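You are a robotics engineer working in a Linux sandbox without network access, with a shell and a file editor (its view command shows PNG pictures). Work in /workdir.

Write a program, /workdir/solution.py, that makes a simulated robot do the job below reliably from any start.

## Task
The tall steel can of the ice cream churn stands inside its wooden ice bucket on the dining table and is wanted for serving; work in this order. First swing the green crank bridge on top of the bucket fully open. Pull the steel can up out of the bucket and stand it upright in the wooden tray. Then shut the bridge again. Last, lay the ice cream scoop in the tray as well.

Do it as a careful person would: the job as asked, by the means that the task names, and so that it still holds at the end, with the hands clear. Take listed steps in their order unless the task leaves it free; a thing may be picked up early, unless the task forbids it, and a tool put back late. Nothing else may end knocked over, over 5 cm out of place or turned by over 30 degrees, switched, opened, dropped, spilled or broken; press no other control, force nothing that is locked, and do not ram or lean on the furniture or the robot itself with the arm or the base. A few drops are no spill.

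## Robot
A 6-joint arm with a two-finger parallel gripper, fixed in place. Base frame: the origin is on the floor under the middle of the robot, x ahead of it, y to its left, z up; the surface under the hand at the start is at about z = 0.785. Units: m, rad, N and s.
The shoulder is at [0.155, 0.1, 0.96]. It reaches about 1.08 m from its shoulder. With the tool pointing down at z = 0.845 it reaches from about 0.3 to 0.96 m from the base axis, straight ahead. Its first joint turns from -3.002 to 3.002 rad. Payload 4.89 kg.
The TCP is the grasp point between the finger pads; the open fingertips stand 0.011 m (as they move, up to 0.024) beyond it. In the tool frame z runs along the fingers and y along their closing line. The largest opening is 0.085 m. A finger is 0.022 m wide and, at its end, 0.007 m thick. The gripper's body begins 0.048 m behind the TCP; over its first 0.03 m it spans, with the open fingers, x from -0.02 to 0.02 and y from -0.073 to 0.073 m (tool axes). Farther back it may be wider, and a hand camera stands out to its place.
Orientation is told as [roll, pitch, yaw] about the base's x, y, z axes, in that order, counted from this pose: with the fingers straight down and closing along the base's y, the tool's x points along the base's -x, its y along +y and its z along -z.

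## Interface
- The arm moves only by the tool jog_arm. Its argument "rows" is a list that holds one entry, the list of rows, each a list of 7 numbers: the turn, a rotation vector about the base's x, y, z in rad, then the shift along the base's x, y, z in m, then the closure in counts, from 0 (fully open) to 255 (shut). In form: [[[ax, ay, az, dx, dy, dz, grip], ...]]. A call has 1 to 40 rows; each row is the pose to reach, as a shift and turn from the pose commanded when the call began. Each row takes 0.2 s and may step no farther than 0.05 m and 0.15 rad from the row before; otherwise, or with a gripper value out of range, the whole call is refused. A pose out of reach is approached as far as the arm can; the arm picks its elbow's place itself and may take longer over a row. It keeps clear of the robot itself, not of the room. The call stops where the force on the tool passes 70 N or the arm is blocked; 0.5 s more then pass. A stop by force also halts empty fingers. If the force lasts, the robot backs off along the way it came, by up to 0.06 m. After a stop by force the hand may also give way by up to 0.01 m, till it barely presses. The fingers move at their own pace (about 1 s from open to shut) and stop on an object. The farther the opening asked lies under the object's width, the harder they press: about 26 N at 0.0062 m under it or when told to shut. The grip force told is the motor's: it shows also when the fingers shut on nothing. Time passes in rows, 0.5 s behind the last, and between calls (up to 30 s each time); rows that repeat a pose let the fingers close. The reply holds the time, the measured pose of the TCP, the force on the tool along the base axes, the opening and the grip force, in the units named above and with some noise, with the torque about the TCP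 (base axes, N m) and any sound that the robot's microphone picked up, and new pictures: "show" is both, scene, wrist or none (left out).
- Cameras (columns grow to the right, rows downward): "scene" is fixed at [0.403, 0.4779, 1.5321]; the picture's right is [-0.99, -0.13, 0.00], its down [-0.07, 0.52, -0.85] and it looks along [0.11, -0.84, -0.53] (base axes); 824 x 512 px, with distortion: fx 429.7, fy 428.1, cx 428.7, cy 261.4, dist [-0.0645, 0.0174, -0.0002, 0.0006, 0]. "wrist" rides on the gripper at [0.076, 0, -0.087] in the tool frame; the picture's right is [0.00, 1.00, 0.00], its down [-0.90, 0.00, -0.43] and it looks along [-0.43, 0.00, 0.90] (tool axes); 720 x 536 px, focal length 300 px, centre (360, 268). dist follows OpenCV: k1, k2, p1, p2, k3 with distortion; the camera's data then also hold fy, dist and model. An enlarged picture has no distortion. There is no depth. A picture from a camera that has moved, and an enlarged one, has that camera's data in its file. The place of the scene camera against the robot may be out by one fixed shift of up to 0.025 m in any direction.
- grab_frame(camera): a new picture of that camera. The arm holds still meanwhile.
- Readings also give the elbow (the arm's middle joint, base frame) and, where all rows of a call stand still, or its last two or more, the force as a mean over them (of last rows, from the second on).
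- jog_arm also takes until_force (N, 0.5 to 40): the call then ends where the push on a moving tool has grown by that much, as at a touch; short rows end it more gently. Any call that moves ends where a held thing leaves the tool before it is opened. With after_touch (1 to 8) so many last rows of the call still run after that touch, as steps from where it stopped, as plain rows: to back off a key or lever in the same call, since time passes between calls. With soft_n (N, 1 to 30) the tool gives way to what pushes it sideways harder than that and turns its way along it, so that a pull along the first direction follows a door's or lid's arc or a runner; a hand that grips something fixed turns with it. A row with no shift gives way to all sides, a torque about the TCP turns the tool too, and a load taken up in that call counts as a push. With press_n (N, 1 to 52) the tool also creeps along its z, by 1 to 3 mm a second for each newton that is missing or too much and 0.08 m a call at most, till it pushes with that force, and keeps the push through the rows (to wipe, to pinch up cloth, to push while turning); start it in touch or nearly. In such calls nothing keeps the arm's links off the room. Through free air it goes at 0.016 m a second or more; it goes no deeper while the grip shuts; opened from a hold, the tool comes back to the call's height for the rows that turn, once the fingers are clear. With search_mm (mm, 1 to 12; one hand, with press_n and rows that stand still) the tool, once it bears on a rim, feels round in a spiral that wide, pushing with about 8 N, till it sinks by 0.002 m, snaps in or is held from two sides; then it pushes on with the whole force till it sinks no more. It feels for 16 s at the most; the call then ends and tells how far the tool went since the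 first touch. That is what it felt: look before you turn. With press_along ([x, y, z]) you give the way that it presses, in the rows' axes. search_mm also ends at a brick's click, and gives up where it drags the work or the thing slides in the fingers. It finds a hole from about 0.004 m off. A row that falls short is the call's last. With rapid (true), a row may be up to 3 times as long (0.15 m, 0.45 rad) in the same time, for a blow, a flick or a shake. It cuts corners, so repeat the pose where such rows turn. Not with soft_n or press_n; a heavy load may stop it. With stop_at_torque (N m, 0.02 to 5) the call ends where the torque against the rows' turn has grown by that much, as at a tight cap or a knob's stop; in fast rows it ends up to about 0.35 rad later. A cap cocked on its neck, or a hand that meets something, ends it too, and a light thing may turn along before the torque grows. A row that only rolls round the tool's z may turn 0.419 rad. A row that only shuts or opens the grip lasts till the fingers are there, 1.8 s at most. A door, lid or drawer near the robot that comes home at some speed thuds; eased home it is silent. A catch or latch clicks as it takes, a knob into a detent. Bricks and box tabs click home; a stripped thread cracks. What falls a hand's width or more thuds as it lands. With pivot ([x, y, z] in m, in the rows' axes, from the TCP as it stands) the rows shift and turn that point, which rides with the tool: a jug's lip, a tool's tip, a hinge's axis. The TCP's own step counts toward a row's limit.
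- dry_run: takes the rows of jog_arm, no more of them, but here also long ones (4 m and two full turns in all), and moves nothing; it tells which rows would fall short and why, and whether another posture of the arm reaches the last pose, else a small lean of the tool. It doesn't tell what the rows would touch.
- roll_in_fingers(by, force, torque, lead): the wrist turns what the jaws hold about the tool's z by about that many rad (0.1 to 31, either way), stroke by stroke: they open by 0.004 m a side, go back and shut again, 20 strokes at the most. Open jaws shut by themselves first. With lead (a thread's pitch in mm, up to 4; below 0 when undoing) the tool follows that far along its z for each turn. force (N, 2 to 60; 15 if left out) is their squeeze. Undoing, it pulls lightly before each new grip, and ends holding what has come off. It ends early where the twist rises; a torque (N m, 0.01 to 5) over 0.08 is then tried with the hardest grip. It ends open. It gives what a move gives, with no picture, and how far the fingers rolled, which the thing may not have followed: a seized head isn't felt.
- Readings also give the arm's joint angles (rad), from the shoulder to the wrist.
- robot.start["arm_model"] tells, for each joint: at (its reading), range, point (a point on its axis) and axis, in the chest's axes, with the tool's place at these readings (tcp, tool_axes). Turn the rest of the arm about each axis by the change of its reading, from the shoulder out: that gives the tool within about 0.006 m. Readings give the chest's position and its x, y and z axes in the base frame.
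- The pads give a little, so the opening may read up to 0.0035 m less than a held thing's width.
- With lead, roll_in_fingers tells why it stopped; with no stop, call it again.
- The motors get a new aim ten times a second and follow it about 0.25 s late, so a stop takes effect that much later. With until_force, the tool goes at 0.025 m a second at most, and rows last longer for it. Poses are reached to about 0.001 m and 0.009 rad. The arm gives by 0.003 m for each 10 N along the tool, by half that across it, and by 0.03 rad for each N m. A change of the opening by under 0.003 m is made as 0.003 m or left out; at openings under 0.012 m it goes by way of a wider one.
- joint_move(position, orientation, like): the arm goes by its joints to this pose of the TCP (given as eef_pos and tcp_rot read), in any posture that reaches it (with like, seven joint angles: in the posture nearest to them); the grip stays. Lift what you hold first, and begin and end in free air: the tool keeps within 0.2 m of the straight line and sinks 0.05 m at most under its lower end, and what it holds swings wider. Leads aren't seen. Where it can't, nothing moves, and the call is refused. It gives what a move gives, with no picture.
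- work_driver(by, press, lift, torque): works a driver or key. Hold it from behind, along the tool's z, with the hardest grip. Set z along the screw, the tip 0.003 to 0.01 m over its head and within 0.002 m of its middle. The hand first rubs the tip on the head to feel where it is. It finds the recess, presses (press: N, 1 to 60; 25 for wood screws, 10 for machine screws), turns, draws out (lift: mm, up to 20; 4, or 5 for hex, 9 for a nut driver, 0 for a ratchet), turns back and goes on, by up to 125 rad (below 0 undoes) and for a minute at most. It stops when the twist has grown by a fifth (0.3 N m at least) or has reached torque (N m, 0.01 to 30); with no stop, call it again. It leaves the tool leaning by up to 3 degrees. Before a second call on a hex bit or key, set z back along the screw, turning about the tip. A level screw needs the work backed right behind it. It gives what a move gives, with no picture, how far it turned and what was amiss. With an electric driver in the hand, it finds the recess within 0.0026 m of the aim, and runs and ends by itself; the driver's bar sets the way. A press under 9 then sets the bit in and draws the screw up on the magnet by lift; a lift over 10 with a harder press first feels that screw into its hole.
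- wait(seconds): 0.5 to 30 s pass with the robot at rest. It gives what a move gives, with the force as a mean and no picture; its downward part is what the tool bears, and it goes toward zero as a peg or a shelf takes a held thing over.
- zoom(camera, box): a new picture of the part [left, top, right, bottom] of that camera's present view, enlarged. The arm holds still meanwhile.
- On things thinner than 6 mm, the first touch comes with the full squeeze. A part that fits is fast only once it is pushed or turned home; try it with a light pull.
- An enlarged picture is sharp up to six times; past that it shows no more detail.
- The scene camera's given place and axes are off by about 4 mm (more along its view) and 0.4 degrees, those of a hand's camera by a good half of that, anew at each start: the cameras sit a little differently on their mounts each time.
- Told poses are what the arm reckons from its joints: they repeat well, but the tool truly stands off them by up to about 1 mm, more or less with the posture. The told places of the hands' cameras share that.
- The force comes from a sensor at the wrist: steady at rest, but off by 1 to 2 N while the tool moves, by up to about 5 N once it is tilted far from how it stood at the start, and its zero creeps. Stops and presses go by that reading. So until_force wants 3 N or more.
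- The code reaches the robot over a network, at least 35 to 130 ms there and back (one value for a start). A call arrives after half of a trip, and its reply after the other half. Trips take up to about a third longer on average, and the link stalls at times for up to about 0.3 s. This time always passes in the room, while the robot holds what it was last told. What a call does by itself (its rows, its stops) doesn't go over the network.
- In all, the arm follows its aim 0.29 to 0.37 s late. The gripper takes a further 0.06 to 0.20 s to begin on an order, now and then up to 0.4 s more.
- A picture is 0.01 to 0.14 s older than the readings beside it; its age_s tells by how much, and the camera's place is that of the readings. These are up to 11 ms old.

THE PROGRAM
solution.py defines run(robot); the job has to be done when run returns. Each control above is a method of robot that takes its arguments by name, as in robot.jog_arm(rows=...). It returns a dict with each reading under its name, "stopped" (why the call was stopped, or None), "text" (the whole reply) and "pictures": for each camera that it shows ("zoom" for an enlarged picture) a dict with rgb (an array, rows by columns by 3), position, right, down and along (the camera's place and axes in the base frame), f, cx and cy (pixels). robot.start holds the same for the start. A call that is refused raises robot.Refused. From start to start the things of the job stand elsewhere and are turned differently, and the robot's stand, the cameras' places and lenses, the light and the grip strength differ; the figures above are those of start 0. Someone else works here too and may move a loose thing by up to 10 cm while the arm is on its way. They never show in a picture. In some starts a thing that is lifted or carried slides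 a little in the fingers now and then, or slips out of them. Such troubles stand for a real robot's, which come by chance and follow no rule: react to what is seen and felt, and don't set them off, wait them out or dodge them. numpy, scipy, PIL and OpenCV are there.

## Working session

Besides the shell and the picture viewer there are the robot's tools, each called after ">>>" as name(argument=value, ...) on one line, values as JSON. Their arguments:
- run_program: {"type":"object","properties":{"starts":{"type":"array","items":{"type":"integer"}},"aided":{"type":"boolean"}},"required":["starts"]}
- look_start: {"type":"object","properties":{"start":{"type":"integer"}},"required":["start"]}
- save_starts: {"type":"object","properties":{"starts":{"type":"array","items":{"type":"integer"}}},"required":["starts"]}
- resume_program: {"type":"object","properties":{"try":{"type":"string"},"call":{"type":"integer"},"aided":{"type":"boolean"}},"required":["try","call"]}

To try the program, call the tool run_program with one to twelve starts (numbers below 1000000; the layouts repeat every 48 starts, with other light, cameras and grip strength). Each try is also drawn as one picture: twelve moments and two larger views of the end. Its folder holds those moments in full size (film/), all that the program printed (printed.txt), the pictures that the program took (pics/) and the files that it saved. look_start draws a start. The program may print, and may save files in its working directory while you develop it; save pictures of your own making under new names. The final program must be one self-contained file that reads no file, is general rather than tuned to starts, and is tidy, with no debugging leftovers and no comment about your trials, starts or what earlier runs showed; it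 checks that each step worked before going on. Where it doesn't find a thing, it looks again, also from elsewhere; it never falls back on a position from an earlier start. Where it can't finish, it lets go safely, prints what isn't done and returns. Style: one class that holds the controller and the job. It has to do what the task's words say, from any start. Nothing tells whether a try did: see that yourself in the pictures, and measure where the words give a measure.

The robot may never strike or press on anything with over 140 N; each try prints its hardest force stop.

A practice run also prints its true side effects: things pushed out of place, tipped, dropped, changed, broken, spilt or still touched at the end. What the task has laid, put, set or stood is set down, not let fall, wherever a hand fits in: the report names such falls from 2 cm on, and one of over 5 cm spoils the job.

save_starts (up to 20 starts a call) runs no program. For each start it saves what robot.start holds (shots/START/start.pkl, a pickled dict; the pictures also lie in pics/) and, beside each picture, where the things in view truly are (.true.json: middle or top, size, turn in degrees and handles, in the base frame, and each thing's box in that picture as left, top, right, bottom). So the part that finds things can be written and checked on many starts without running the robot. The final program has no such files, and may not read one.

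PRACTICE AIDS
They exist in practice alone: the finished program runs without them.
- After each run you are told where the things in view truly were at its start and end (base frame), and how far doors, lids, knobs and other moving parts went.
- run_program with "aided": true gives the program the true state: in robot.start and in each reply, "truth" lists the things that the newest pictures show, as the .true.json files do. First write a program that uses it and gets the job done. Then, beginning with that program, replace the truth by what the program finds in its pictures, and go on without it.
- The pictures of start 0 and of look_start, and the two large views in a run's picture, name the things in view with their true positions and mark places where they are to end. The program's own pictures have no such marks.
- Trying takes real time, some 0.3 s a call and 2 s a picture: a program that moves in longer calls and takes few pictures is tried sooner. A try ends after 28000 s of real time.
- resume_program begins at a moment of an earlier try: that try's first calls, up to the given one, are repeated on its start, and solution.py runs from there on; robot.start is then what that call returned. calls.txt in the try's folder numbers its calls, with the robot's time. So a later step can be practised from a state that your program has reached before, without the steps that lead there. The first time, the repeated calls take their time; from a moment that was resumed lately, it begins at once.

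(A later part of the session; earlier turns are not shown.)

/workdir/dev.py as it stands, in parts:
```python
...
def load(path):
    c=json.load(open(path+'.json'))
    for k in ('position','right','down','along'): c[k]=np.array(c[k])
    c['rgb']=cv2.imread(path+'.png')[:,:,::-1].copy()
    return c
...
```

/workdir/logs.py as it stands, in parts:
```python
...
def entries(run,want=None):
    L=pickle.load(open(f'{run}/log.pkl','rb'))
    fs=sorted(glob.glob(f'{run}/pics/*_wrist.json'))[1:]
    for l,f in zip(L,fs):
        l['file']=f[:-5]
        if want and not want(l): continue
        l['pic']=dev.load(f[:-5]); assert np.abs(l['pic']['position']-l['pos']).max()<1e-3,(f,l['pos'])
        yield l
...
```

```bash
cd /workdir && cat tail_aided.py logs.py dev.py mont.py st1.py; ls runs shots | head -100
```

```text
import inspect, pickle
np.set_printoptions(precision=3, suppress=True, linewidth=200)


class Aided(ChurnJob):
    def __init__(s, robot):
        super().__init__(robot); s.T = {}; s.log = []; s.keep(robot.start); s.seen = {}
        s.first = dict(s.T)
    def keep(s, r):
        for t in r.get('truth', []):
            if t['name'] != 'wooden tray' or 'top' in t: s.T[t['name']] = t
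    def tr(s, n):
        t = s.T.get(n)
        if t is None: return None
        if n == 'churn bridge':
            h = np.arctan2(t['axis'][0], -t['axis'][1])
            return np.r_[t['pivot'][0] + 0.14 * np.cos(h), t['pivot'][1] + 0.14 * np.sin(h), h]
        return np.r_[t.get('centre', t.get('top'))[:2], np.radians(t['yaw'])]
    def picture(s):
        p = super().picture(); s.keep(s.reading)
        who = [f.function for f in inspect.stack()[1:4]]
        s.log.append(dict(who=who, pos=p['position'], pose=s.pose, opening=s.opening, width=s.reading['gripper_width'], load=s.load, T=dict(s.T), time=s.reading['time_s'],
                          churn=s.churn, angle=s.angle, can=s.can, tray=s.tray, scoop=s.scoop))
        pickle.dump(s.log, open('log.pkl', 'wb'))
        for n in ('churn bridge', 'churn can', 'wooden tray', 'ice cream scoop'):
            v = s.tr(n)
            if v is not None:
                if n in s.seen and np.hypot(*(v - s.seen[n])[:2]) > 0.004 and not len(s.load): print('  moved', n, v - s.seen[n], who[:2], s.reading['time_s'], s.T[n].get('tilt'))
                s.seen[n] = v
        return p
    def move(s, poses, *a, **k):
        ok = super().move(poses, *a, **k)
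        if not ok: print('  stop', [f.function for f in inspect.stack()[1:4]], s.reading['time_s'], 'err', s.pose[:3] - np.atleast_2d(poses)[-1][:3], s.reading['contact_force'], s.reading['gripper_width'], (s.reading['stopped'] or s.reading['text'])[:70])
        return ok
    def gaps(s, poses, balls, angle, can):
        g = super().gaps(poses, balls, angle, can)
        if s.churn is None: return g
        q, spare, links = s.posture(poses)
        pts = np.concatenate([s.shoulder + np.linspace(a, b, c, axis=1) for a, b, _, c in links[:3]], 1)
        rad = np.concatenate([np.full(c, r) for _, _, r, c in links[:3]])
        o = s.home; l = s.to_place(o, pts); du = np.maximum(l[..., 0] + 0.055, 0)
        d = np.min([np.sqrt(du ** 2 + (-l[..., 1] - v) ** 2 + (pts[..., 2] - z) ** 2) for v, z in ((-0.385, 1.18), (-0.36, 1.12), (-0.33, 1.05))], 0) - 0.025
        g[:, :22] = np.minimum(g[:, :22], d - rad)
        return g
    def note_obstacles(s, p): pass
    def spot_bar(s, p): return s.tr('churn bridge')
    def see_churn(s, p, r): s.home = s.tr('churn bridge'); return s.home
    def spot_tray(s, p): return s.tr('wooden tray')
    def spot_scoop(s, p): return s.tr('ice cream scoop')
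    def see_bridge(s, p, free_angle):
        s.churn = s.tr('churn bridge'); s.angle = np.radians(s.T['churn bridge']['now']); return True
    def see_can(s, p, *a): return s.tr('churn can') if s.T['churn can']['tilt'] < 10 else None
    def see_scoop(s, p, *a): return s.tr('ice cream scoop')
    def see_tray(s, p): s.tray = s.tr('wooden tray'); return True


def run(robot):
    j = Aided(robot); j.run(); print('time', j.reading['time_s'])
import pickle,glob,json,numpy as np,dev,os
np.set_printoptions(precision=3,suppress=True,linewidth=200)
def entries(run,want=None):
    L=pickle.load(open(f'{run}/log.pkl','rb'))
    fs=sorted(glob.glob(f'{run}/pics/*_wrist.json'))[1:]
    for l,f in zip(L,fs):
        l['file']=f[:-5]
        if want and not want(l): continue
        l['pic']=dev.load(f[:-5]); assert np.abs(l['pic']['position']-l['pos']).max()<1e-3,(f,l['pos'])
        yield l
def tr(l,n):
    t=l['T'].get(n)
    if t is None: return None
    if n=='churn bridge':
        h=np.arctan2(t['axis'][0],-t['axis'][1]); return np.r_[t['pivot'][0]+0.14*np.cos(h),t['pivot'][1]+0.14*np.sin(h),h]
    return np.r_[t.get('centre',t.get('top'))[:2],np.radians(t['yaw'])]
import json,pickle,numpy as np,cv2
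def load(path):
    c=json.load(open(path+'.json'))
    for k in ('position','right','down','along'): c[k]=np.array(c[k])
    c['rgb']=cv2.imread(path+'.png')[:,:,::-1].copy()
    return c
def truth(s):
    T={}
    for c in ('scene','wrist'):
        for t in json.load(open(f'shots/{s%48}/pics/000_{c}.true.json'))['things']: T.setdefault(t['name'],t)
    return T
def frame(s):
    T=truth(s); b=T['churn bridge']
    h=np.array(b['handles'][0])-b['pivot']; a=np.round(np.arctan2(h[1],h[0])/(np.pi/4))*np.pi/4
    u=np.array([np.cos(a),np.sin(a),0]); v=np.array([u[1],-u[0],0])
    o=np.array(T['churn can']['centre'])*[1,1,0]
    return o,np.array([v,u,[0,0,1]])   # world = o + (v,u,z)@M
def proj(c,P):
    d=np.asarray(P)-c['position']; z=d@c['along']; x=d@c['right']/z; y=d@c['down']/z
    if 'dist' in c:
        k1,k2,p1,p2,k3=c['dist']; r=x*x+y*y; g=1+k1*r+k2*r*r+k3*r**3
        x,y=x*g+2*p1*x*y+p2*(r+2*x*x),y*g+p1*(r+2*y*y)+2*p2*x*y
    return np.stack([c['f']*x+c['cx'],c.get('fy',c['f'])*y+c['cy']],-1)
def ray(c,px):
    x=(px[0]-c['cx'])/c['f']; y=(px[1]-c['cy'])/c.get('fy',c['f'])
    if 'dist' in c:
        x,y=cv2.undistortPoints(np.array([[[x,y]]],float),np.eye(3),np.array(c['dist'],float))[0,0]
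    d=c['along']+x*c['right']+y*c['down']; return d/np.linalg.norm(d)
def tri(obs):
    A=np.zeros((3,3));b=np.zeros(3)
    for o,d in obs:
        M=np.eye(3)-np.outer(d,d);A+=M;b+=M@o
    p=np.linalg.solve(A,b)
    return p,[np.linalg.norm(np.cross(p-o,d)) for o,d in obs]
def cray(s,c,px):
    o,M=frame(s); return M@(c['position']-o),M@ray(c,px)
def rect(s,c,z,v0,v1,u0,u1,res,grid=0.05,gam=0.7):
    o,M=frame(s)
    vv,uu=np.meshgrid(np.arange(v0,v1,res),np.arange(u0,u1,res),indexing='ij')
    P=o+np.stack([vv,uu,vv*0+z],-1)@M
    q=proj(c,P).astype(np.float32)
    im=cv2.remap(c['rgb'][:,:,::-1],q[...,0],q[...,1],cv2.INTER_CUBIC)
    im=(255*(im/255.)**gam).astype(np.uint8)
    if grid:
        ov=im.copy()
        for u in np.arange(np.ceil(u0/grid),u1/grid)*grid:
            x=int(round((u-u0)/res)); cv2.line(ov,(x,0),(x,9999),(255,255,0),1); cv2.putText(im,'%.2f'%u,(x+2,12),0,0.4,(255,255,255));cv2.putText(ov,'%.2f'%u,(x+2,12),0,0.4,(255,255,255))
        for v in np.arange(np.ceil(v0/grid),v1/grid)*grid:
            y=int(round((v-v0)/res)); cv2.line(ov,(0,y),(9999,y),(255,255,0),1); cv2.putText(im,'%.2f'%v,(2,y-2),0,0.4,(255,255,255));cv2.putText(ov,'%.2f'%v,(2,y-2),0,0.4,(255,255,255))
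        im=cv2.addWeighted(im,0.65,ov,0.35,0)
    return im
import sys,cv2,numpy as np
out=sys.argv[1]; n=int(sys.argv[2]); w=int(sys.argv[3]); fs=sys.argv[4:]
ims=[]
for f in fs:
    im=cv2.imread(f); im=cv2.resize(im,(w,int(im.shape[0]*w/im.shape[1])),interpolation=cv2.INTER_AREA)
    cv2.putText(im,f[-32:],(3,12),0,0.4,(0,255,255),1); ims.append(im)
H=max(i.shape[0] for i in ims)
ims=[np.pad(i,((0,H-i.shape[0]),(0,0),(0,0))) for i in ims]
while len(ims)%n: ims.append(ims[0]*0)
cv2.imwrite(out,np.vstack([np.hstack(ims[i:i+n]) for i in range(0,len(ims),n)]))
from logs import *
import cv2,time,sys
def rays(p,step):
    h,w=p['rgb'].shape[:2]; y,x=np.mgrid[0:h:step,0:w:step]+(step-1)/2
    return (p['along']+((x-p['cx'])/p['f'])[...,None]*p['right']+((y-p['cy'])/p['f'])[...,None]*p['down'])
def feat(p):
    im=np.log(cv2.resize(p['rgb'],None,fx=.5,fy=.5,interpolation=cv2.INTER_AREA).astype(np.float32)+15)
    return im-0.7*cv2.GaussianBlur(im,(0,0),4)
def sweep(P):
    R=rays(P[0],2).astype(np.float32); F=[feat(p) for p in P]
    inv=np.arange(0.5,5.5,0.06); C=[]
    for i in inv:
        c=0
        for p,f in zip(P[1:],F[1:]):
            M=np.array([p['right'],p['down'],p['along']],np.float32)
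            X=(R+((P[0]['position']-p['position'])*i).astype(np.float32))@M.T
            q=(X[...,:2]/X[...,2:]*p['f']+np.float32([p['cx']-.5,p['cy']-.5]))/2
            c=c+np.abs(cv2.remap(f,q.astype(np.float32),None,cv2.INTER_LINEAR,borderValue=(9,9,9))-F[0]).clip(0,0.2).sum(-1)
        C.append(cv2.GaussianBlur(c,(0,0),2))
    C=np.array(C); k=C.argmin(0); best=C.min(0)
    far=np.where(np.abs(np.arange(len(inv))[:,None,None]-k)>4,C,9).min(0)
    d=1/inv[k]; X=P[0]['position']+R*d[...,None]
    return X,best,far
out=[]
for run in ('runs/011_start11','runs/011_start36'):
    L=list(entries(run,lambda l:l['who'][1]=='survey'))
    for i in (0,3):
        P=[l['pic'] for l in L[i:i+3]]; t=time.time(); X,b,f=sweep(P); print(time.time()-t)
        z=cv2.applyColorMap((np.clip((X[...,2]-0.7)/0.6,0,1)*255).astype(np.uint8),cv2.COLORMAP_TURBO)
        z2=z.copy(); z2[b>0.7*f]=0
        m=cv2.StereoSGBM_create(0,96,5,P1=300,P2=2400,uniquenessRatio=10,disp12MaxDiff=1,speckleWindowSize=100,speckleRange=2)
        D=m.compute(*[np.pad(p['rgb'],((0,0),(96,0),(0,0))) for p in P[:2]])[:,96:]/16
        Z=(P[0]['position']+rays(P[0],1)*(300*0.05/np.maximum(D,1))[...,None])[...,2]
        z3=cv2.applyColorMap((np.clip((Z-0.7)/0.6,0,1)*255).astype(np.uint8),cv2.COLORMAP_TURBO); z3[D<0]=0
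        out.append(np.hstack([cv2.resize(x,(480,357),interpolation=cv2.INTER_NEAREST) for x in (P[0]['rgb'][...,::-1],z,z2,z3)]))
cv2.imwrite('m1.png',np.vstack(out))
runs:
002_start1
005_start0
007_start0
008_start0
008_start1
008_start3
009_start44
010_start11
010_start36
011_start11
011_start36
012_start36
013_start0

shots:
0
1
10
11
12
13
14
15
16
17
18
19
2
20
21
22
23
24
25
26
27
28
29
3
30
31
32
33
34
35
36
37
38
39
4
40
41
42
43
44
45
46
47
48
49
5
59
6
60
7
8
82
9
```

```bash
cd /workdir && sed -n 262,345p core.py; cat fake2.py | head -80; cat all.sh
```

```text
        return self.picture()

    def scan(self, picture):
        """Take two more pictures beside this one, and note what stands about as obstacles."""
        pictures, start = [picture], self.pose
        for shift in ([0, 0.05, 0], [-0.05, 0, 0]):
            self.move(start + np.r_[self.to_base(np.array([0, 0, start[3]]), shift), 0, 0, 0])
            pictures.append(self.picture())
        self.note_obstacles(pictures)

    #VISION

    # ------------------------------------------------------------------ finding the things

    def survey(self):
        """Find the churn, the tray and the scoop, looking round as far as it takes."""
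        picture, ahead = self.robot.start["pictures"]["wrist"], self.bearing(self.pose)
        for turn in (0, 0.6, -0.6, 1.2, -1.2, None):
            rough = self.spot_bar(picture)
            if rough is not None and self.locate_churn(rough):
                break
            if turn is None:
                raise RuntimeError("the churn was not found")
            picture = self.look_over(ahead + turn)
        self.scan(self.look_over(self.bearing(self.churn), pitch=0.5))
        pictures = [self.look_over(self.bearing(self.churn))]
        self.scan(pictures[0])
        for turn in (0.5, -0.4, 0.25, 0.9, -0.8):
            pictures.append(self.look_over(self.bearing(self.churn) + turn))
            self.tray = self.spot_tray(pictures)
            self.scoop = self.spot_scoop(pictures)
            if self.tray is not None and self.scoop is not None:
                return
        if self.tray is None:
            raise RuntimeError("the tray was not found")

    def locate_churn(self, rough):
        """Look straight down on the shut bridge for its place and its free end."""
        for turn, distance in ((0, 0.38), (1.6, 0.42), (-1.6, 0.42)):
            yaws = self.bearing(rough) + turn + np.linspace(-1.2, 1.2, 7)
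            picture = self.look_at(np.r_[rough[:2], HINGE_Z], distance, yaws, (0.1, -0.1))
            self.churn = self.see_churn(picture, rough)
            if self.churn is not None:
                return True
        return False

    def locate_bridge(self):
        """Look at the bridge aslant for the churn's place and the bridge's angle."""
        for turn, distance in ((0.5, 0.4), (0.25, 0.42), (0.75, 0.42)):
            middle = self.to_base(self.churn, self.swung(np.array([0.14, 0, 0]), self.angle))
            picture = self.look_at(middle, distance, self.churn[2] + np.array([-turn, turn]),
                                   0.1 + np.array([0.7, 0.85]) * np.sin(self.angle))
            if self.see_bridge(picture, free_angle=True):
                return
        raise RuntimeError("the bridge was not found")

    def locate_can(self, near):
        for turn, distance in ((0, 0.27), (1.5, 0.3), (-1.5, 0.36), (3.1, 0.42)):
            picture = self.look_at(np.r_[near[:2], TABLE + FLOOR + CAN_HEIGHT], distance,
                                   self.pose[3] + turn + np.linspace(-1.2, 1.2, 9), (0.1, -0.15, 0.35))
            self.can = self.see_can(picture, near, 0.45 * distance)
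            if self.can is not None:
                return
        raise RuntimeError("the can was not found standing upright")

    def locate_scoop(self, near):
        """Look for the scoop where it should be, and then all over the table."""
        for turn in (None, None, 0, 0.6, -0.4):
            if turn is not None:
                near = self.spot_scoop([self.look_over(self.bearing(self.churn) + turn + side) for side in (0, 0.3)])
            if near is not None:
                picture = self.look_at(np.r_[near[:2], TABLE], 0.36, YAWS, (0.1, -0.15, -0.35, 0.35))
                self.scoop = self.see_scoop(picture, near, 0.14, np.pi)
                if self.scoop is not None:
                    return
        raise RuntimeError("the scoop was not found")

    def locate_tray(self):
        pictures = [self.look_over(self.bearing(self.tray) + turn) for turn in (-0.15, 0.15)]
        found = self.spot_tray(pictures)
        if found is None:
            raise RuntimeError("the tray was not found")
        self.tray = found

from fake import *
import fake
class K(J):
    def gaps(s,poses,balls,angle,can):
        g=super().gaps(poses,balls,angle,can)
        q,spare,links=s.posture(poses)
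        pts=np.concatenate([s.shoulder+np.linspace(a,b,c,axis=1) for a,b,_,c in links[:3]],1)
        rad=np.concatenate([np.full(c,r) for _,_,r,c in links[:3]])
        d=true_obst((pts-s.o)@s.M.T)['chair']-rad
        g[:,:22]=np.minimum(g[:,:22],d)
        return g
    def plan_can_place(s,*a):
        r=super().plan_can_place(*a); s.last=r; return r
    def feel(s,poses,force=5):
        import inspect
        who=[f.function for f in inspect.stack()[1:3]]
        if who[0]!='swing_bridge':
            p=poses+(0.012*UP if force==4 else 0)
            g=s.gaps(p[None],s.hand(s.opening or (0.02 if 'can' in who[1] else 0.046)),s.angle,s.can if 'scoop' in who[1] else None)[0]
            print('   ',who,[(int(i),round(float(g[i]),3)) for i in np.argsort(g)[:5]],file=sys.stderr)
        return super().feel(poses,force)
fake.J=K
for st in map(int,sys.argv[1:]): one(st)
export OMP_NUM_THREADS=1 OPENBLAS_NUM_THREADS=1
python $1 $(seq 0 2 47) > o1.txt 2>&1 &
python $1 $(seq 1 2 47) > o2.txt 2>&1
wait
cat o1.txt o2.txt | sort -n
```

```bash
cd /workdir && cat fake.py; python -c "
from logs import *
for run in ('runs/011_start11','runs/011_start36'):
    for l in entries(run): print(l['file'][-9:], l['who'], l['pose'], round(l['opening'],3), len(l['load']), round(l['angle'],2))
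"; python -c "
import json;print(json.dumps(json.load(open('/workdir/shots/0/pics/000_scene.true.json')))[:3500])"
```

```text
"""kinematic fake robot: checks plans against the true obstacles"""
import sys,time,pickle,numpy as np, importlib
from scipy.spatial.transform import Rotation as Rot
import dev,kin,core
from core import *
np.set_printoptions(precision=3,suppress=True,linewidth=200)
class Fake:
    class Refused(Exception): pass
    def __init__(s,st):
        s.start=pickle.load(open(f'shots/{st}/start.pkl','rb'))
    def grab_frame(s,camera): return dict(s.job.reading,pictures={'wrist':None})
def true_obst(P):
    seg,cyl=kin.seg,kin.cyl
    return {'jug':cyl(P,np.array([0.04,0.32]),0.062,0.96),'glass':cyl(P,np.array([0.52,0.38]),0.04,0.88),'pine':cyl(P,np.array([0.53,-0.5]),0.06,1.05),
       'chair':np.min([seg(P,np.array([v,-0.055,z]),np.array([v,-0.42,z])) for v,z in ((-0.385,1.18),(-0.36,1.12),(-0.33,1.05),(-0.3,0.98))],0)-0.025}
class J(ChurnJob):
    def setup(s,st,dsc=(0,0,0),dcan=(0,0),dtray=(0,0,0)):
        s.st=st; T=dev.truth(st); s.o,s.M=dev.frame(st)
        s.T=dict(churn=np.r_[s.o[:2],np.arctan2(s.M[1,1],s.M[1,0])],tray=np.r_[T['wooden tray']['top'][:2],np.radians(T['wooden tray']['yaw'])]+dtray,
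            scoop=np.r_[T['ice cream scoop']['centre'][:2],np.radians(T['ice cream scoop']['yaw'])]+dsc,can=np.r_[s.o[:2]+dcan,0])
        s.worst={}; s.rows=0; s.notes=[]; s.path=[]
    def move(s,poses,opening=None,step=0.03,settle=2,**o):
        if opening is not None: s.opening=opening
        path=[s.pose]
        for p in map(s.unwound,np.atleast_2d(poses)):
            n=int(max(np.linalg.norm((p-path[-1])[:3]),np.abs((p-path[-1])[3:]).sum()/4)/0.01)+1
            s.rows+=n*0.01/step
            path+=list(np.linspace(path[-1],p,n+1)[1:])
        path=np.array(path); s.pose=path[-1]; s.path.append(path)
        import inspect
        st=[f.function for f in inspect.stack()[1:6]]
        who='/'.join(st[:2] if st[0]!='travel' else st[:3])
        q,spare,links=s.posture(path); balls=np.r_[s.hand(max(s.opening,0.01)),s.load]
        pts=np.concatenate([s.shoulder+np.linspace(a,b,2*c,axis=1) for a,b,_,c in links]+[path[:,None,:3]+balls[:,:3]@s.axes(path).transpose(0,2,1)],1)
        rad=np.concatenate([np.full(2*c,r) for _,_,r,c in links]+[balls[:,3]])
        def note(k,v):
            if v<s.worst.get(k,(9,))[0]: s.worst[k]=(v,who)
        for k,d in true_obst((pts-s.o)@s.M.T).items(): note(k,(d-rad).min())
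        note('reach',spare.min()); note('joint',np.minimum(q-s.limits[:,0],s.limits[:,1]-q)[:,[0,1,3,4,5]].min())
        if 'bridge' not in ''.join(st[:2])+'' and 'lead_bar' not in st or st[0]=='travel':
            g=s.gaps(path,balls,s.angle,s.can if st[0]=='travel' or 'scoop' in ''.join(st) else None)
            note('arm',g[:,:35].min())
            if st[0]=='travel': note('hand',g[:,35:-8].min())
            else: note('hand2',g[:,35:45].min())
        s.reading=dict(s.reading,eef_pos=s.pose[:3])
        return not (o.get('until_force') in (9,4))
    def holds(s,a,b): return True
    def release(s,opening,shift=0):
        left=s.pose[:3]+s.axes(s.pose)@s.load[:,:3].mean(0); s.pose=s.pose+0.012*UP
        if opening==CAN_OPENING: s.T['can']=left; s.notes.append('can@%s pitch %.0f'%((s.M@(left-s.o))[:2],np.degrees(s.pose[5])))
        else:
            s.T['scoop']=np.r_[left[:2],s.pose[3]+s.scoop[2]-s.taken_at[3]]
            s.notes.append('scoop@%s %.0f flip %d rp %s pickroll %.0f'%((s.M@(left-s.o))[:2],np.degrees(s.T['scoop'][2]-s.churn[2]+np.pi/2)%360,np.cos(s.scoop[2]-s.taken_at[3])<0,np.degrees(s.pose[4:]).round(),np.degrees(s.taken_at[4])))
        return super().release(opening,shift)
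    def note_obstacles(s,p): pass
    def picture(s): return None
    def spot_bar(s,p): return s.T['churn']
    def see_churn(s,p,r): return s.T['churn']
    def spot_tray(s,p): return s.T['tray']
    def spot_scoop(s,p): return s.T['scoop']
    def see_bridge(s,p,free_angle): return True
    def see_can(s,p,*a): return s.T['can']
    def see_scoop(s,p,*a): return s.T['scoop']
    def see_tray(s,p): return True
    def let_go(s):
        import traceback; s.notes.append('FAILED '+'/'.join(f.name for f in traceback.extract_tb(sys.exc_info()[2])))
def one(st,**kw):
    t=time.time(); r=Fake(st); j=J(r); r.job=j; j.setup(st,**kw)
    import io,contextlib
    with contextlib.redirect_stdout(io.StringIO()) as f: j.run()
    lim=dict(reach=0.002,joint=0.05,hand2=0.008)
    print(st,'%.0fs rows %d'%(time.time()-t,j.rows),'; '.join(j.notes),'|',' '.join('%s=%.3f(%s)'%(k,*v) for k,v in j.worst.items() if v[0]<lim.get(k,0.018)),flush=True)
    return j
if __name__=='__main__':
    for st in map(int,sys.argv[1:]): one(st)
002_wrist ['look_at', 'locate_churn', 'survey'] [ 0.486 -0.41   1.286  0.028  0.    -0.1  ] 0.085 0 0.0
005_wrist ['look_over', 'survey', 'run'] [ 0.303 -0.237  1.405 -0.772  0.     0.5  ] 0.085 0 0.0
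007_wrist ['scan', 'survey', 'run'] [ 0.338 -0.201  1.405 -0.772  0.     0.5  ] 0.085 0 0.0
010_wrist ['scan', 'survey', 'run'] [ 0.268 -0.202  1.405 -0.772  0.     0.5  ] 0.085 0 0.0
012_wrist ['look_over', 'survey', 'run'] [ 0.406 -0.337  1.366 -0.772  0.    -0.15 ] 0.085 0 0.0
015_wrist ['scan', 'survey', 'run'] [ 0.441 -0.301  1.366 -0.772  0.    -0.15 ] 0.085 0 0.0
017_wrist ['scan', 'survey', 'run'] [ 0.37  -0.302  1.366 -0.772  0.    -0.15 ] 0.085 0 0.0
020_wrist ['look_over', 'survey', 'run'] [ 0.525 -0.13   1.366 -0.272  0.    -0.15 ] 0.085 0 0.0
024_wrist ['swing_bridge', 'open_bridge', 'run'] [ 0.629 -0.262  1.041  0.785  0.     1.047] 0.062 0 0.0
042_wrist ['look_at', 'locate_bridge', 'open_bridge'] [ 0.424 -0.304  1.327  1.285  0.     0.776] 0.062 0 1.83
044_wrist ['look_at', 'locate_can', 'serve_can'] [ 0.499 -0.348  1.135  1.285  0.     0.1  ] 0.062 0 1.83
048_wrist ['take_can', 'serve_can', 'run'] [ 0.51  -0.45   1.036  0.524  0.     0.698] 0.02 0 1.83
052_wrist ['take_can', 'serve_can', 'run'] [ 0.51  -0.45   0.956  0.524  0.     0.698] 0.02 0 1.83
059_wrist ['carry', 'serve_can', 'run'] [ 0.702 -0.773  1.036  1.833  0.     0.698] 0.0 3 1.83
067_wrist ['look_at', 'locate_can', 'serve_can'] [ 0.631 -0.689  1.114  1.833  0.     0.35 ] 0.02 0 1.83
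070_wrist ['look_at', 'locate_bridge', 'shut_bridge'] [ 0.424 -0.304  1.327  1.285  0.     0.776] 0.02 0 1.83
072_wrist ['swing_bridge', 'shut_bridge', 'run'] [ 0.373 -0.518  1.308  0.785  0.     0.176] 0.062 0 1.83
090_wrist ['look_at', 'locate_bridge', 'shut_bridge'] [ 0.499 -0.35   1.299  1.285  0.     0.1  ] 0.062 0 0.0
092_wrist ['look_at', 'locate_scoop', 'serve_scoop'] [ 0.768 -0.404  1.051  1.309  0.     0.1  ] 0.062 0 0.0
096_wrist ['take_scoop', 'serve_scoop', 'run'] [ 0.753 -0.441  0.932 -1.606  0.     0.262] 0.046 0 0.0
099_wrist ['take_scoop', 'serve_scoop', 'run'] [ 0.753 -0.441  0.812 -1.606  0.     0.262] 0.046 0 0.0
106_wrist ['carry', 'serve_scoop', 'run'] [ 0.509 -0.755  0.901  0.785  0.     0.262] 0.0 5 0.0
113_wrist ['look_at', 'locate_scoop', 'serve_scoop'] [ 0.59  -0.628  1.027  1.047  0.     0.35 ] 0.046 0 0.0
002_wrist ['look_at', 'locate_churn', 'survey'] [ 0.435 -0.299  1.286  0.119  0.    -0.1  ] 0.085 0 0.0
005_wrist ['look_over', 'survey', 'run'] [ 0.324 -0.214  1.405 -0.681  0.     0.5  ] 0.085 0 0.0
008_wrist ['scan', 'survey', 'run'] [ 0.355 -0.175  1.405 -0.681  0.     0.5  ] 0.085 0 0.0
010_wrist ['scan', 'survey', 'run'] [ 0.285 -0.182  1.405 -0.681  0.     0.5  ] 0.085 0 0.0
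013_wrist ['look_over', 'survey', 'run'] [ 0.435 -0.304  1.366 -0.681  0.    -0.15 ] 0.085 0 0.0
016_wrist ['scan', 'survey', 'run'] [ 0.467 -0.265  1.366 -0.681  0.    -0.15 ] 0.085 0 0.0
018_wrist ['scan', 'survey', 'run'] [ 0.396 -0.273  1.366 -0.681  0.    -0.15 ] 0.085 0 0.0
021_wrist ['look_over', 'survey', 'run'] [ 0.535 -0.087  1.366 -0.181  0.    -0.15 ] 0.085 0 0.0
025_wrist ['swing_bridge', 'open_bridge', 'run'] [ 0.43  -0.09   1.041  1.571  0.     1.047] 0.062 0 0.0
043_wrist ['look_at', 'locate_bridge', 'open_bridge'] [ 0.545 -0.265  1.327  1.071  0.     0.776] 0.062 0 1.83
045_wrist ['look_at', 'locate_can', 'serve_can'] [ 0.462 -0.244  1.135  1.071  0.     0.1  ] 0.062 0 1.83
048_wrist ['take_can', 'serve_can', 'run'] [ 0.48  -0.298  1.038  1.571  0.     0.262] 0.02 0 1.83
052_wrist ['take_can', 'serve_can', 'run'] [ 0.48  -0.298  0.958  1.571  0.     0.262] 0.02 0 1.83
061_wrist ['carry', 'serve_can', 'run'] [ 0.855 -0.433  1.038 -3.142  0.     0.262] 0.0 3 1.83
069_wrist ['look_at', 'locate_can', 'serve_can'] [ 0.755 -0.448  1.114 -3.44   0.     0.35 ] 0.02 0 1.83
073_wrist ['look_at', 'locate_bridge', 'shut_bridge'] [ 0.547 -0.266  1.327  1.061  0.     0.776] 0.02 0 1.83
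076_wrist ['swing_bridge', 'shut_bridge', 'run'] [ 0.43  -0.454  1.308  1.561  0.     0.175] 0.062 0 1.83
095_wrist ['look_at', 'locate_bridge', 'shut_bridge'] [ 0.462 -0.245  1.299  1.061  0.     0.1  ] 0.062 0 0.0
097_wrist ['look_at', 'locate_scoop', 'serve_scoop'] [ 0.586 -0.021  1.058  1.047  0.    -0.15 ] 0.062 0 0.0
100_wrist ['take_scoop', 'serve_scoop', 'run'] [ 0.588 -0.041  0.932  1.553  0.     0.262] 0.046 0 0.0
107_wrist ['look_at', 'locate_scoop', 'serve_scoop'] [ 0.588 -0.021  1.058  1.571  0.    -0.15 ] 0.046 0 0.0
109_wrist ['take_scoop', 'serve_scoop', 'run'] [ 0.588 -0.041  0.932  1.553  0.     0.262] 0.046 0 0.0
116_wrist ['look_at', 'locate_scoop', 'serve_scoop'] [ 0.588 -0.021  1.058  1.571  0.    -0.15 ] 0.046 0 0.0
118_wrist ['take_scoop', 'serve_scoop', 'run'] [ 0.588 -0.041  0.932  1.553  0.     0.262] 0.046 0 0.0
125_wrist ['look_at', 'locate_scoop', 'serve_scoop'] [ 0.588 -0.021  1.058  1.571  0.    -0.15 ] 0.046 0 0.0
127_wrist ['take_scoop', 'serve_scoop', 'run'] [ 0.588 -0.041  0.932  1.553  0.     0.262] 0.046 0 0.0
134_wrist ['look_at', 'locate_scoop', 'serve_scoop'] [ 0.588 -0.021  1.058  1.571  0.    -0.15 ] 0.046 0 0.0
136_wrist ['take_scoop', 'serve_scoop', 'run'] [ 0.588 -0.041  0.932  1.553  0.     0.262] 0.046 0 0.0
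143_wrist ['look_at', 'locate_scoop', 'serve_scoop'] [ 0.588 -0.021  1.058  1.571  0.    -0.15 ] 0.046 0 0.0
146_wrist ['take_scoop', 'serve_scoop', 'run'] [ 0.588 -0.041  0.932  1.553  0.     0.262] 0.046 0 0.0
{"time_s": 0.0, "things": [{"name": "churn bridge", "centre": [0.43, -0.299, 0.998], "handles": [[0.43, -0.157, 0.993]], "moves": "turns", "axis": [1.0, 0.0, 0.0], "pivot": [0.43, -0.44, 0.993], "now": -0.0, "shut_open": [0.0, 105.0], "box": [455, 249, 485, 331]}, {"name": "churn can", "centre": [0.43, -0.3, 0.876], "size": [0.1, 0.1, 0.165], "yaw": 180.0, "tilt": 0, "foot_top_z": [0.794, 0.959], "box": [447, 285, 492, 327]}, {"name": "wooden tray", "top": [0.79, -0.5, 0.794], "size": [0.33, 0.24], "yaw": 180.0}, {"name": "ice cream scoop", "centre": [0.654, -0.017, 0.798], "size": [0.19, 0.048, 0.026], "yaw": 136.0, "tilt": 0, "foot_top_z": [0.785, 0.811], "handles": [[0.684, -0.047, 0.798]], "box": [319, 406, 375, 476]}, {"name": "churn crank", "centre": [0.43, -0.244, 1.076], "handles": [[0.43, -0.22, 1.105]], "moves": "turns", "axis": [0.0, 0.0, -1.0], "pivot": [0.43, -0.3, 1.02], "now": 0.0, "shut_open": [0.0, 360.0], "box": [463, 241, 479, 286]}]}
```

```bash
cd /workdir && sed -n 345,362p core.py; python mont.py m1.png 4 480 $(for i in 000 002 005 012 020 024 042 044 048 052 059 067 070 072 090 092 096 099 106 113; do ls runs/011_start11/pics/${i}_wrist.png; done)
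```

```text
    # ------------------------------------------------------------------ the bridge

    def bar_pose(self, angle, upper):
        """The grip on the bar's free end, for the lower or the upper part of its swing."""
        slant, over = (np.radians(115), 0.0) if upper else (np.radians(60), 0.003)
        point = self.to_base(self.churn, self.swung(np.array([BAR_LENGTH, 0, over]), angle))
        return np.r_[point, self.churn[2], 0, slant - angle]

    def clear_of_bar(self, pose):
        """The pose from which the fingers slide onto the bar."""
        back = np.array([0.06, 0, 0.04]) if self.angle > np.pi / 4 else np.array([0.065, 0, 0.045])
        return pose + np.r_[self.to_base(np.array([0, 0, self.churn[2]]), back), 0, 0, 0]

    def swing_bridge(self, opening):
        """Take the bar's end and lead it round the hinge to its stop; tell whether it stayed in the fingers."""
        upper = self.angle > REGRIP - 0.05 if opening else self.angle > REGRIP + 0.05
        self.travel(self.clear_of_bar(self.bar_pose(self.angle, upper)), BAR_OPENING)
```

View /workdir/m1.png

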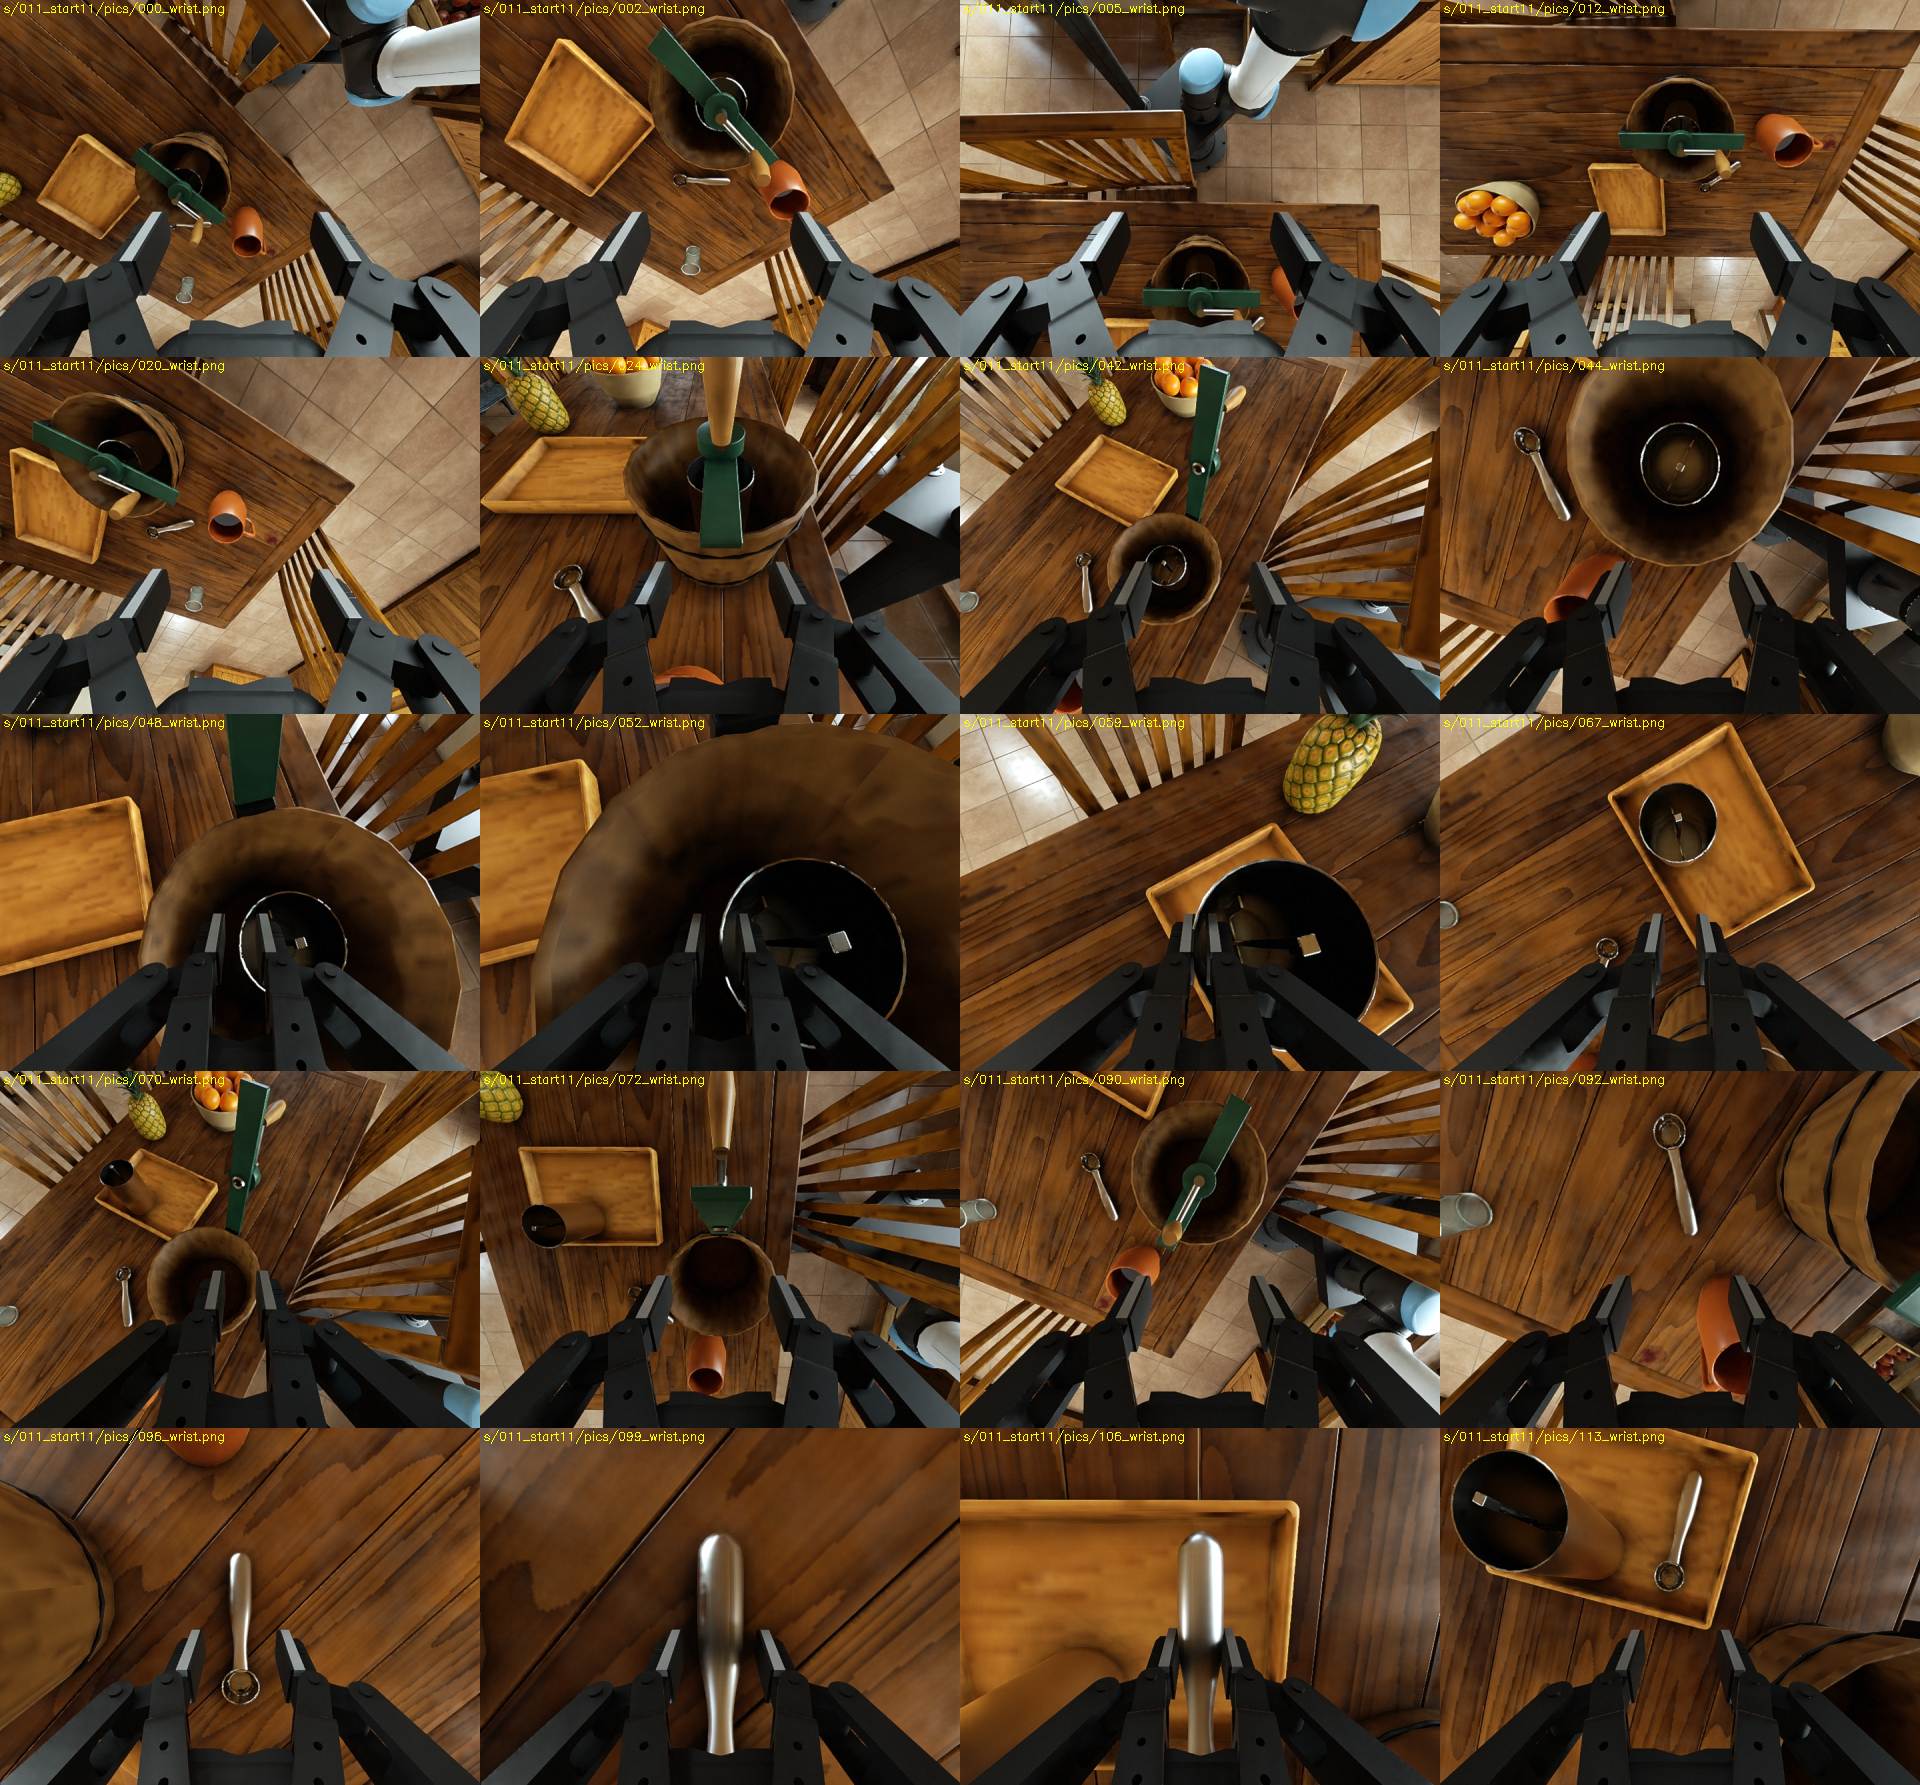

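```bash
cd /workdir && cp core.py core_v1.py && cat > t4.py <<'E'
import dev,cv2,numpy as np,sys
rows=[]
for f in sys.argv[1:]:
    p=dev.load(f); r,g,b=np.moveaxis(cv2.GaussianBlur(p['rgb'].astype(np.float32),(0,0),0.8),-1,0)+8
    L=[np.log(g/np.maximum(r,b))/0.4+0.25,(np.log(np.maximum(g-b,0)+10)-2.3)/2.5,np.log(b/r)/2+1]
    ims=[p['rgb'][...,::-1]]+[cv2.cvtColor((np.clip(l,0,1)*255).astype(np.uint8),cv2.COLOR_GRAY2BGR) for l in L]
    rows.append(np.hstack([cv2.resize(i,(480,357),interpolation=cv2.INTER_AREA) for i in ims]))
cv2.imwrite('m1.png',np.vstack(rows))
E
python t4.py shots/{5,17,26,33,42}/pics/000_wrist; python -c "
import pickle;s=pickle.load(open('shots/0/start.pkl','rb'));print(s['arm_model']['range']);print(s['pictures']['wrist'].keys())
from logs import *
for run in ('runs/011_start11','runs/011_start36'):
  print([l['T']['churn crank']['now'] for l in entries(run)])"
```

```text
[[-2.96706, 2.96706], [-1.65806, 1.95477], [0.0, 0.0], [0.03491, 2.86234], [-1.15192, 4.76475], [-2.96706, 2.96706], [-3.05433, 3.05433]]
dict_keys(['position', 'right', 'down', 'along', 'f', 'cx', 'cy', 'age_s', 'rgb'])
[0.0, 0.0, 0.0, 0.0, 0.0, 0.0, 0.0, 0.0, 0.0, -0.0, -0.0, -0.0, -0.0, -0.0, -0.0, -0.0, -0.0, -0.0, -0.0, -0.0, -0.0, -0.0, -0.0]
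[0.0, 0.0, 0.0, 0.0, 0.0, 0.0, 0.0, 0.0, 0.0, 0.0, 0.0, 0.0, 0.0, 0.0, 0.0, 0.0, 0.0, 0.0, 0.0, 0.0, 0.0, 0.0, 0.0, 0.0, 0.0, 0.0, 0.0, 0.0, 0.0, 0.0]
```

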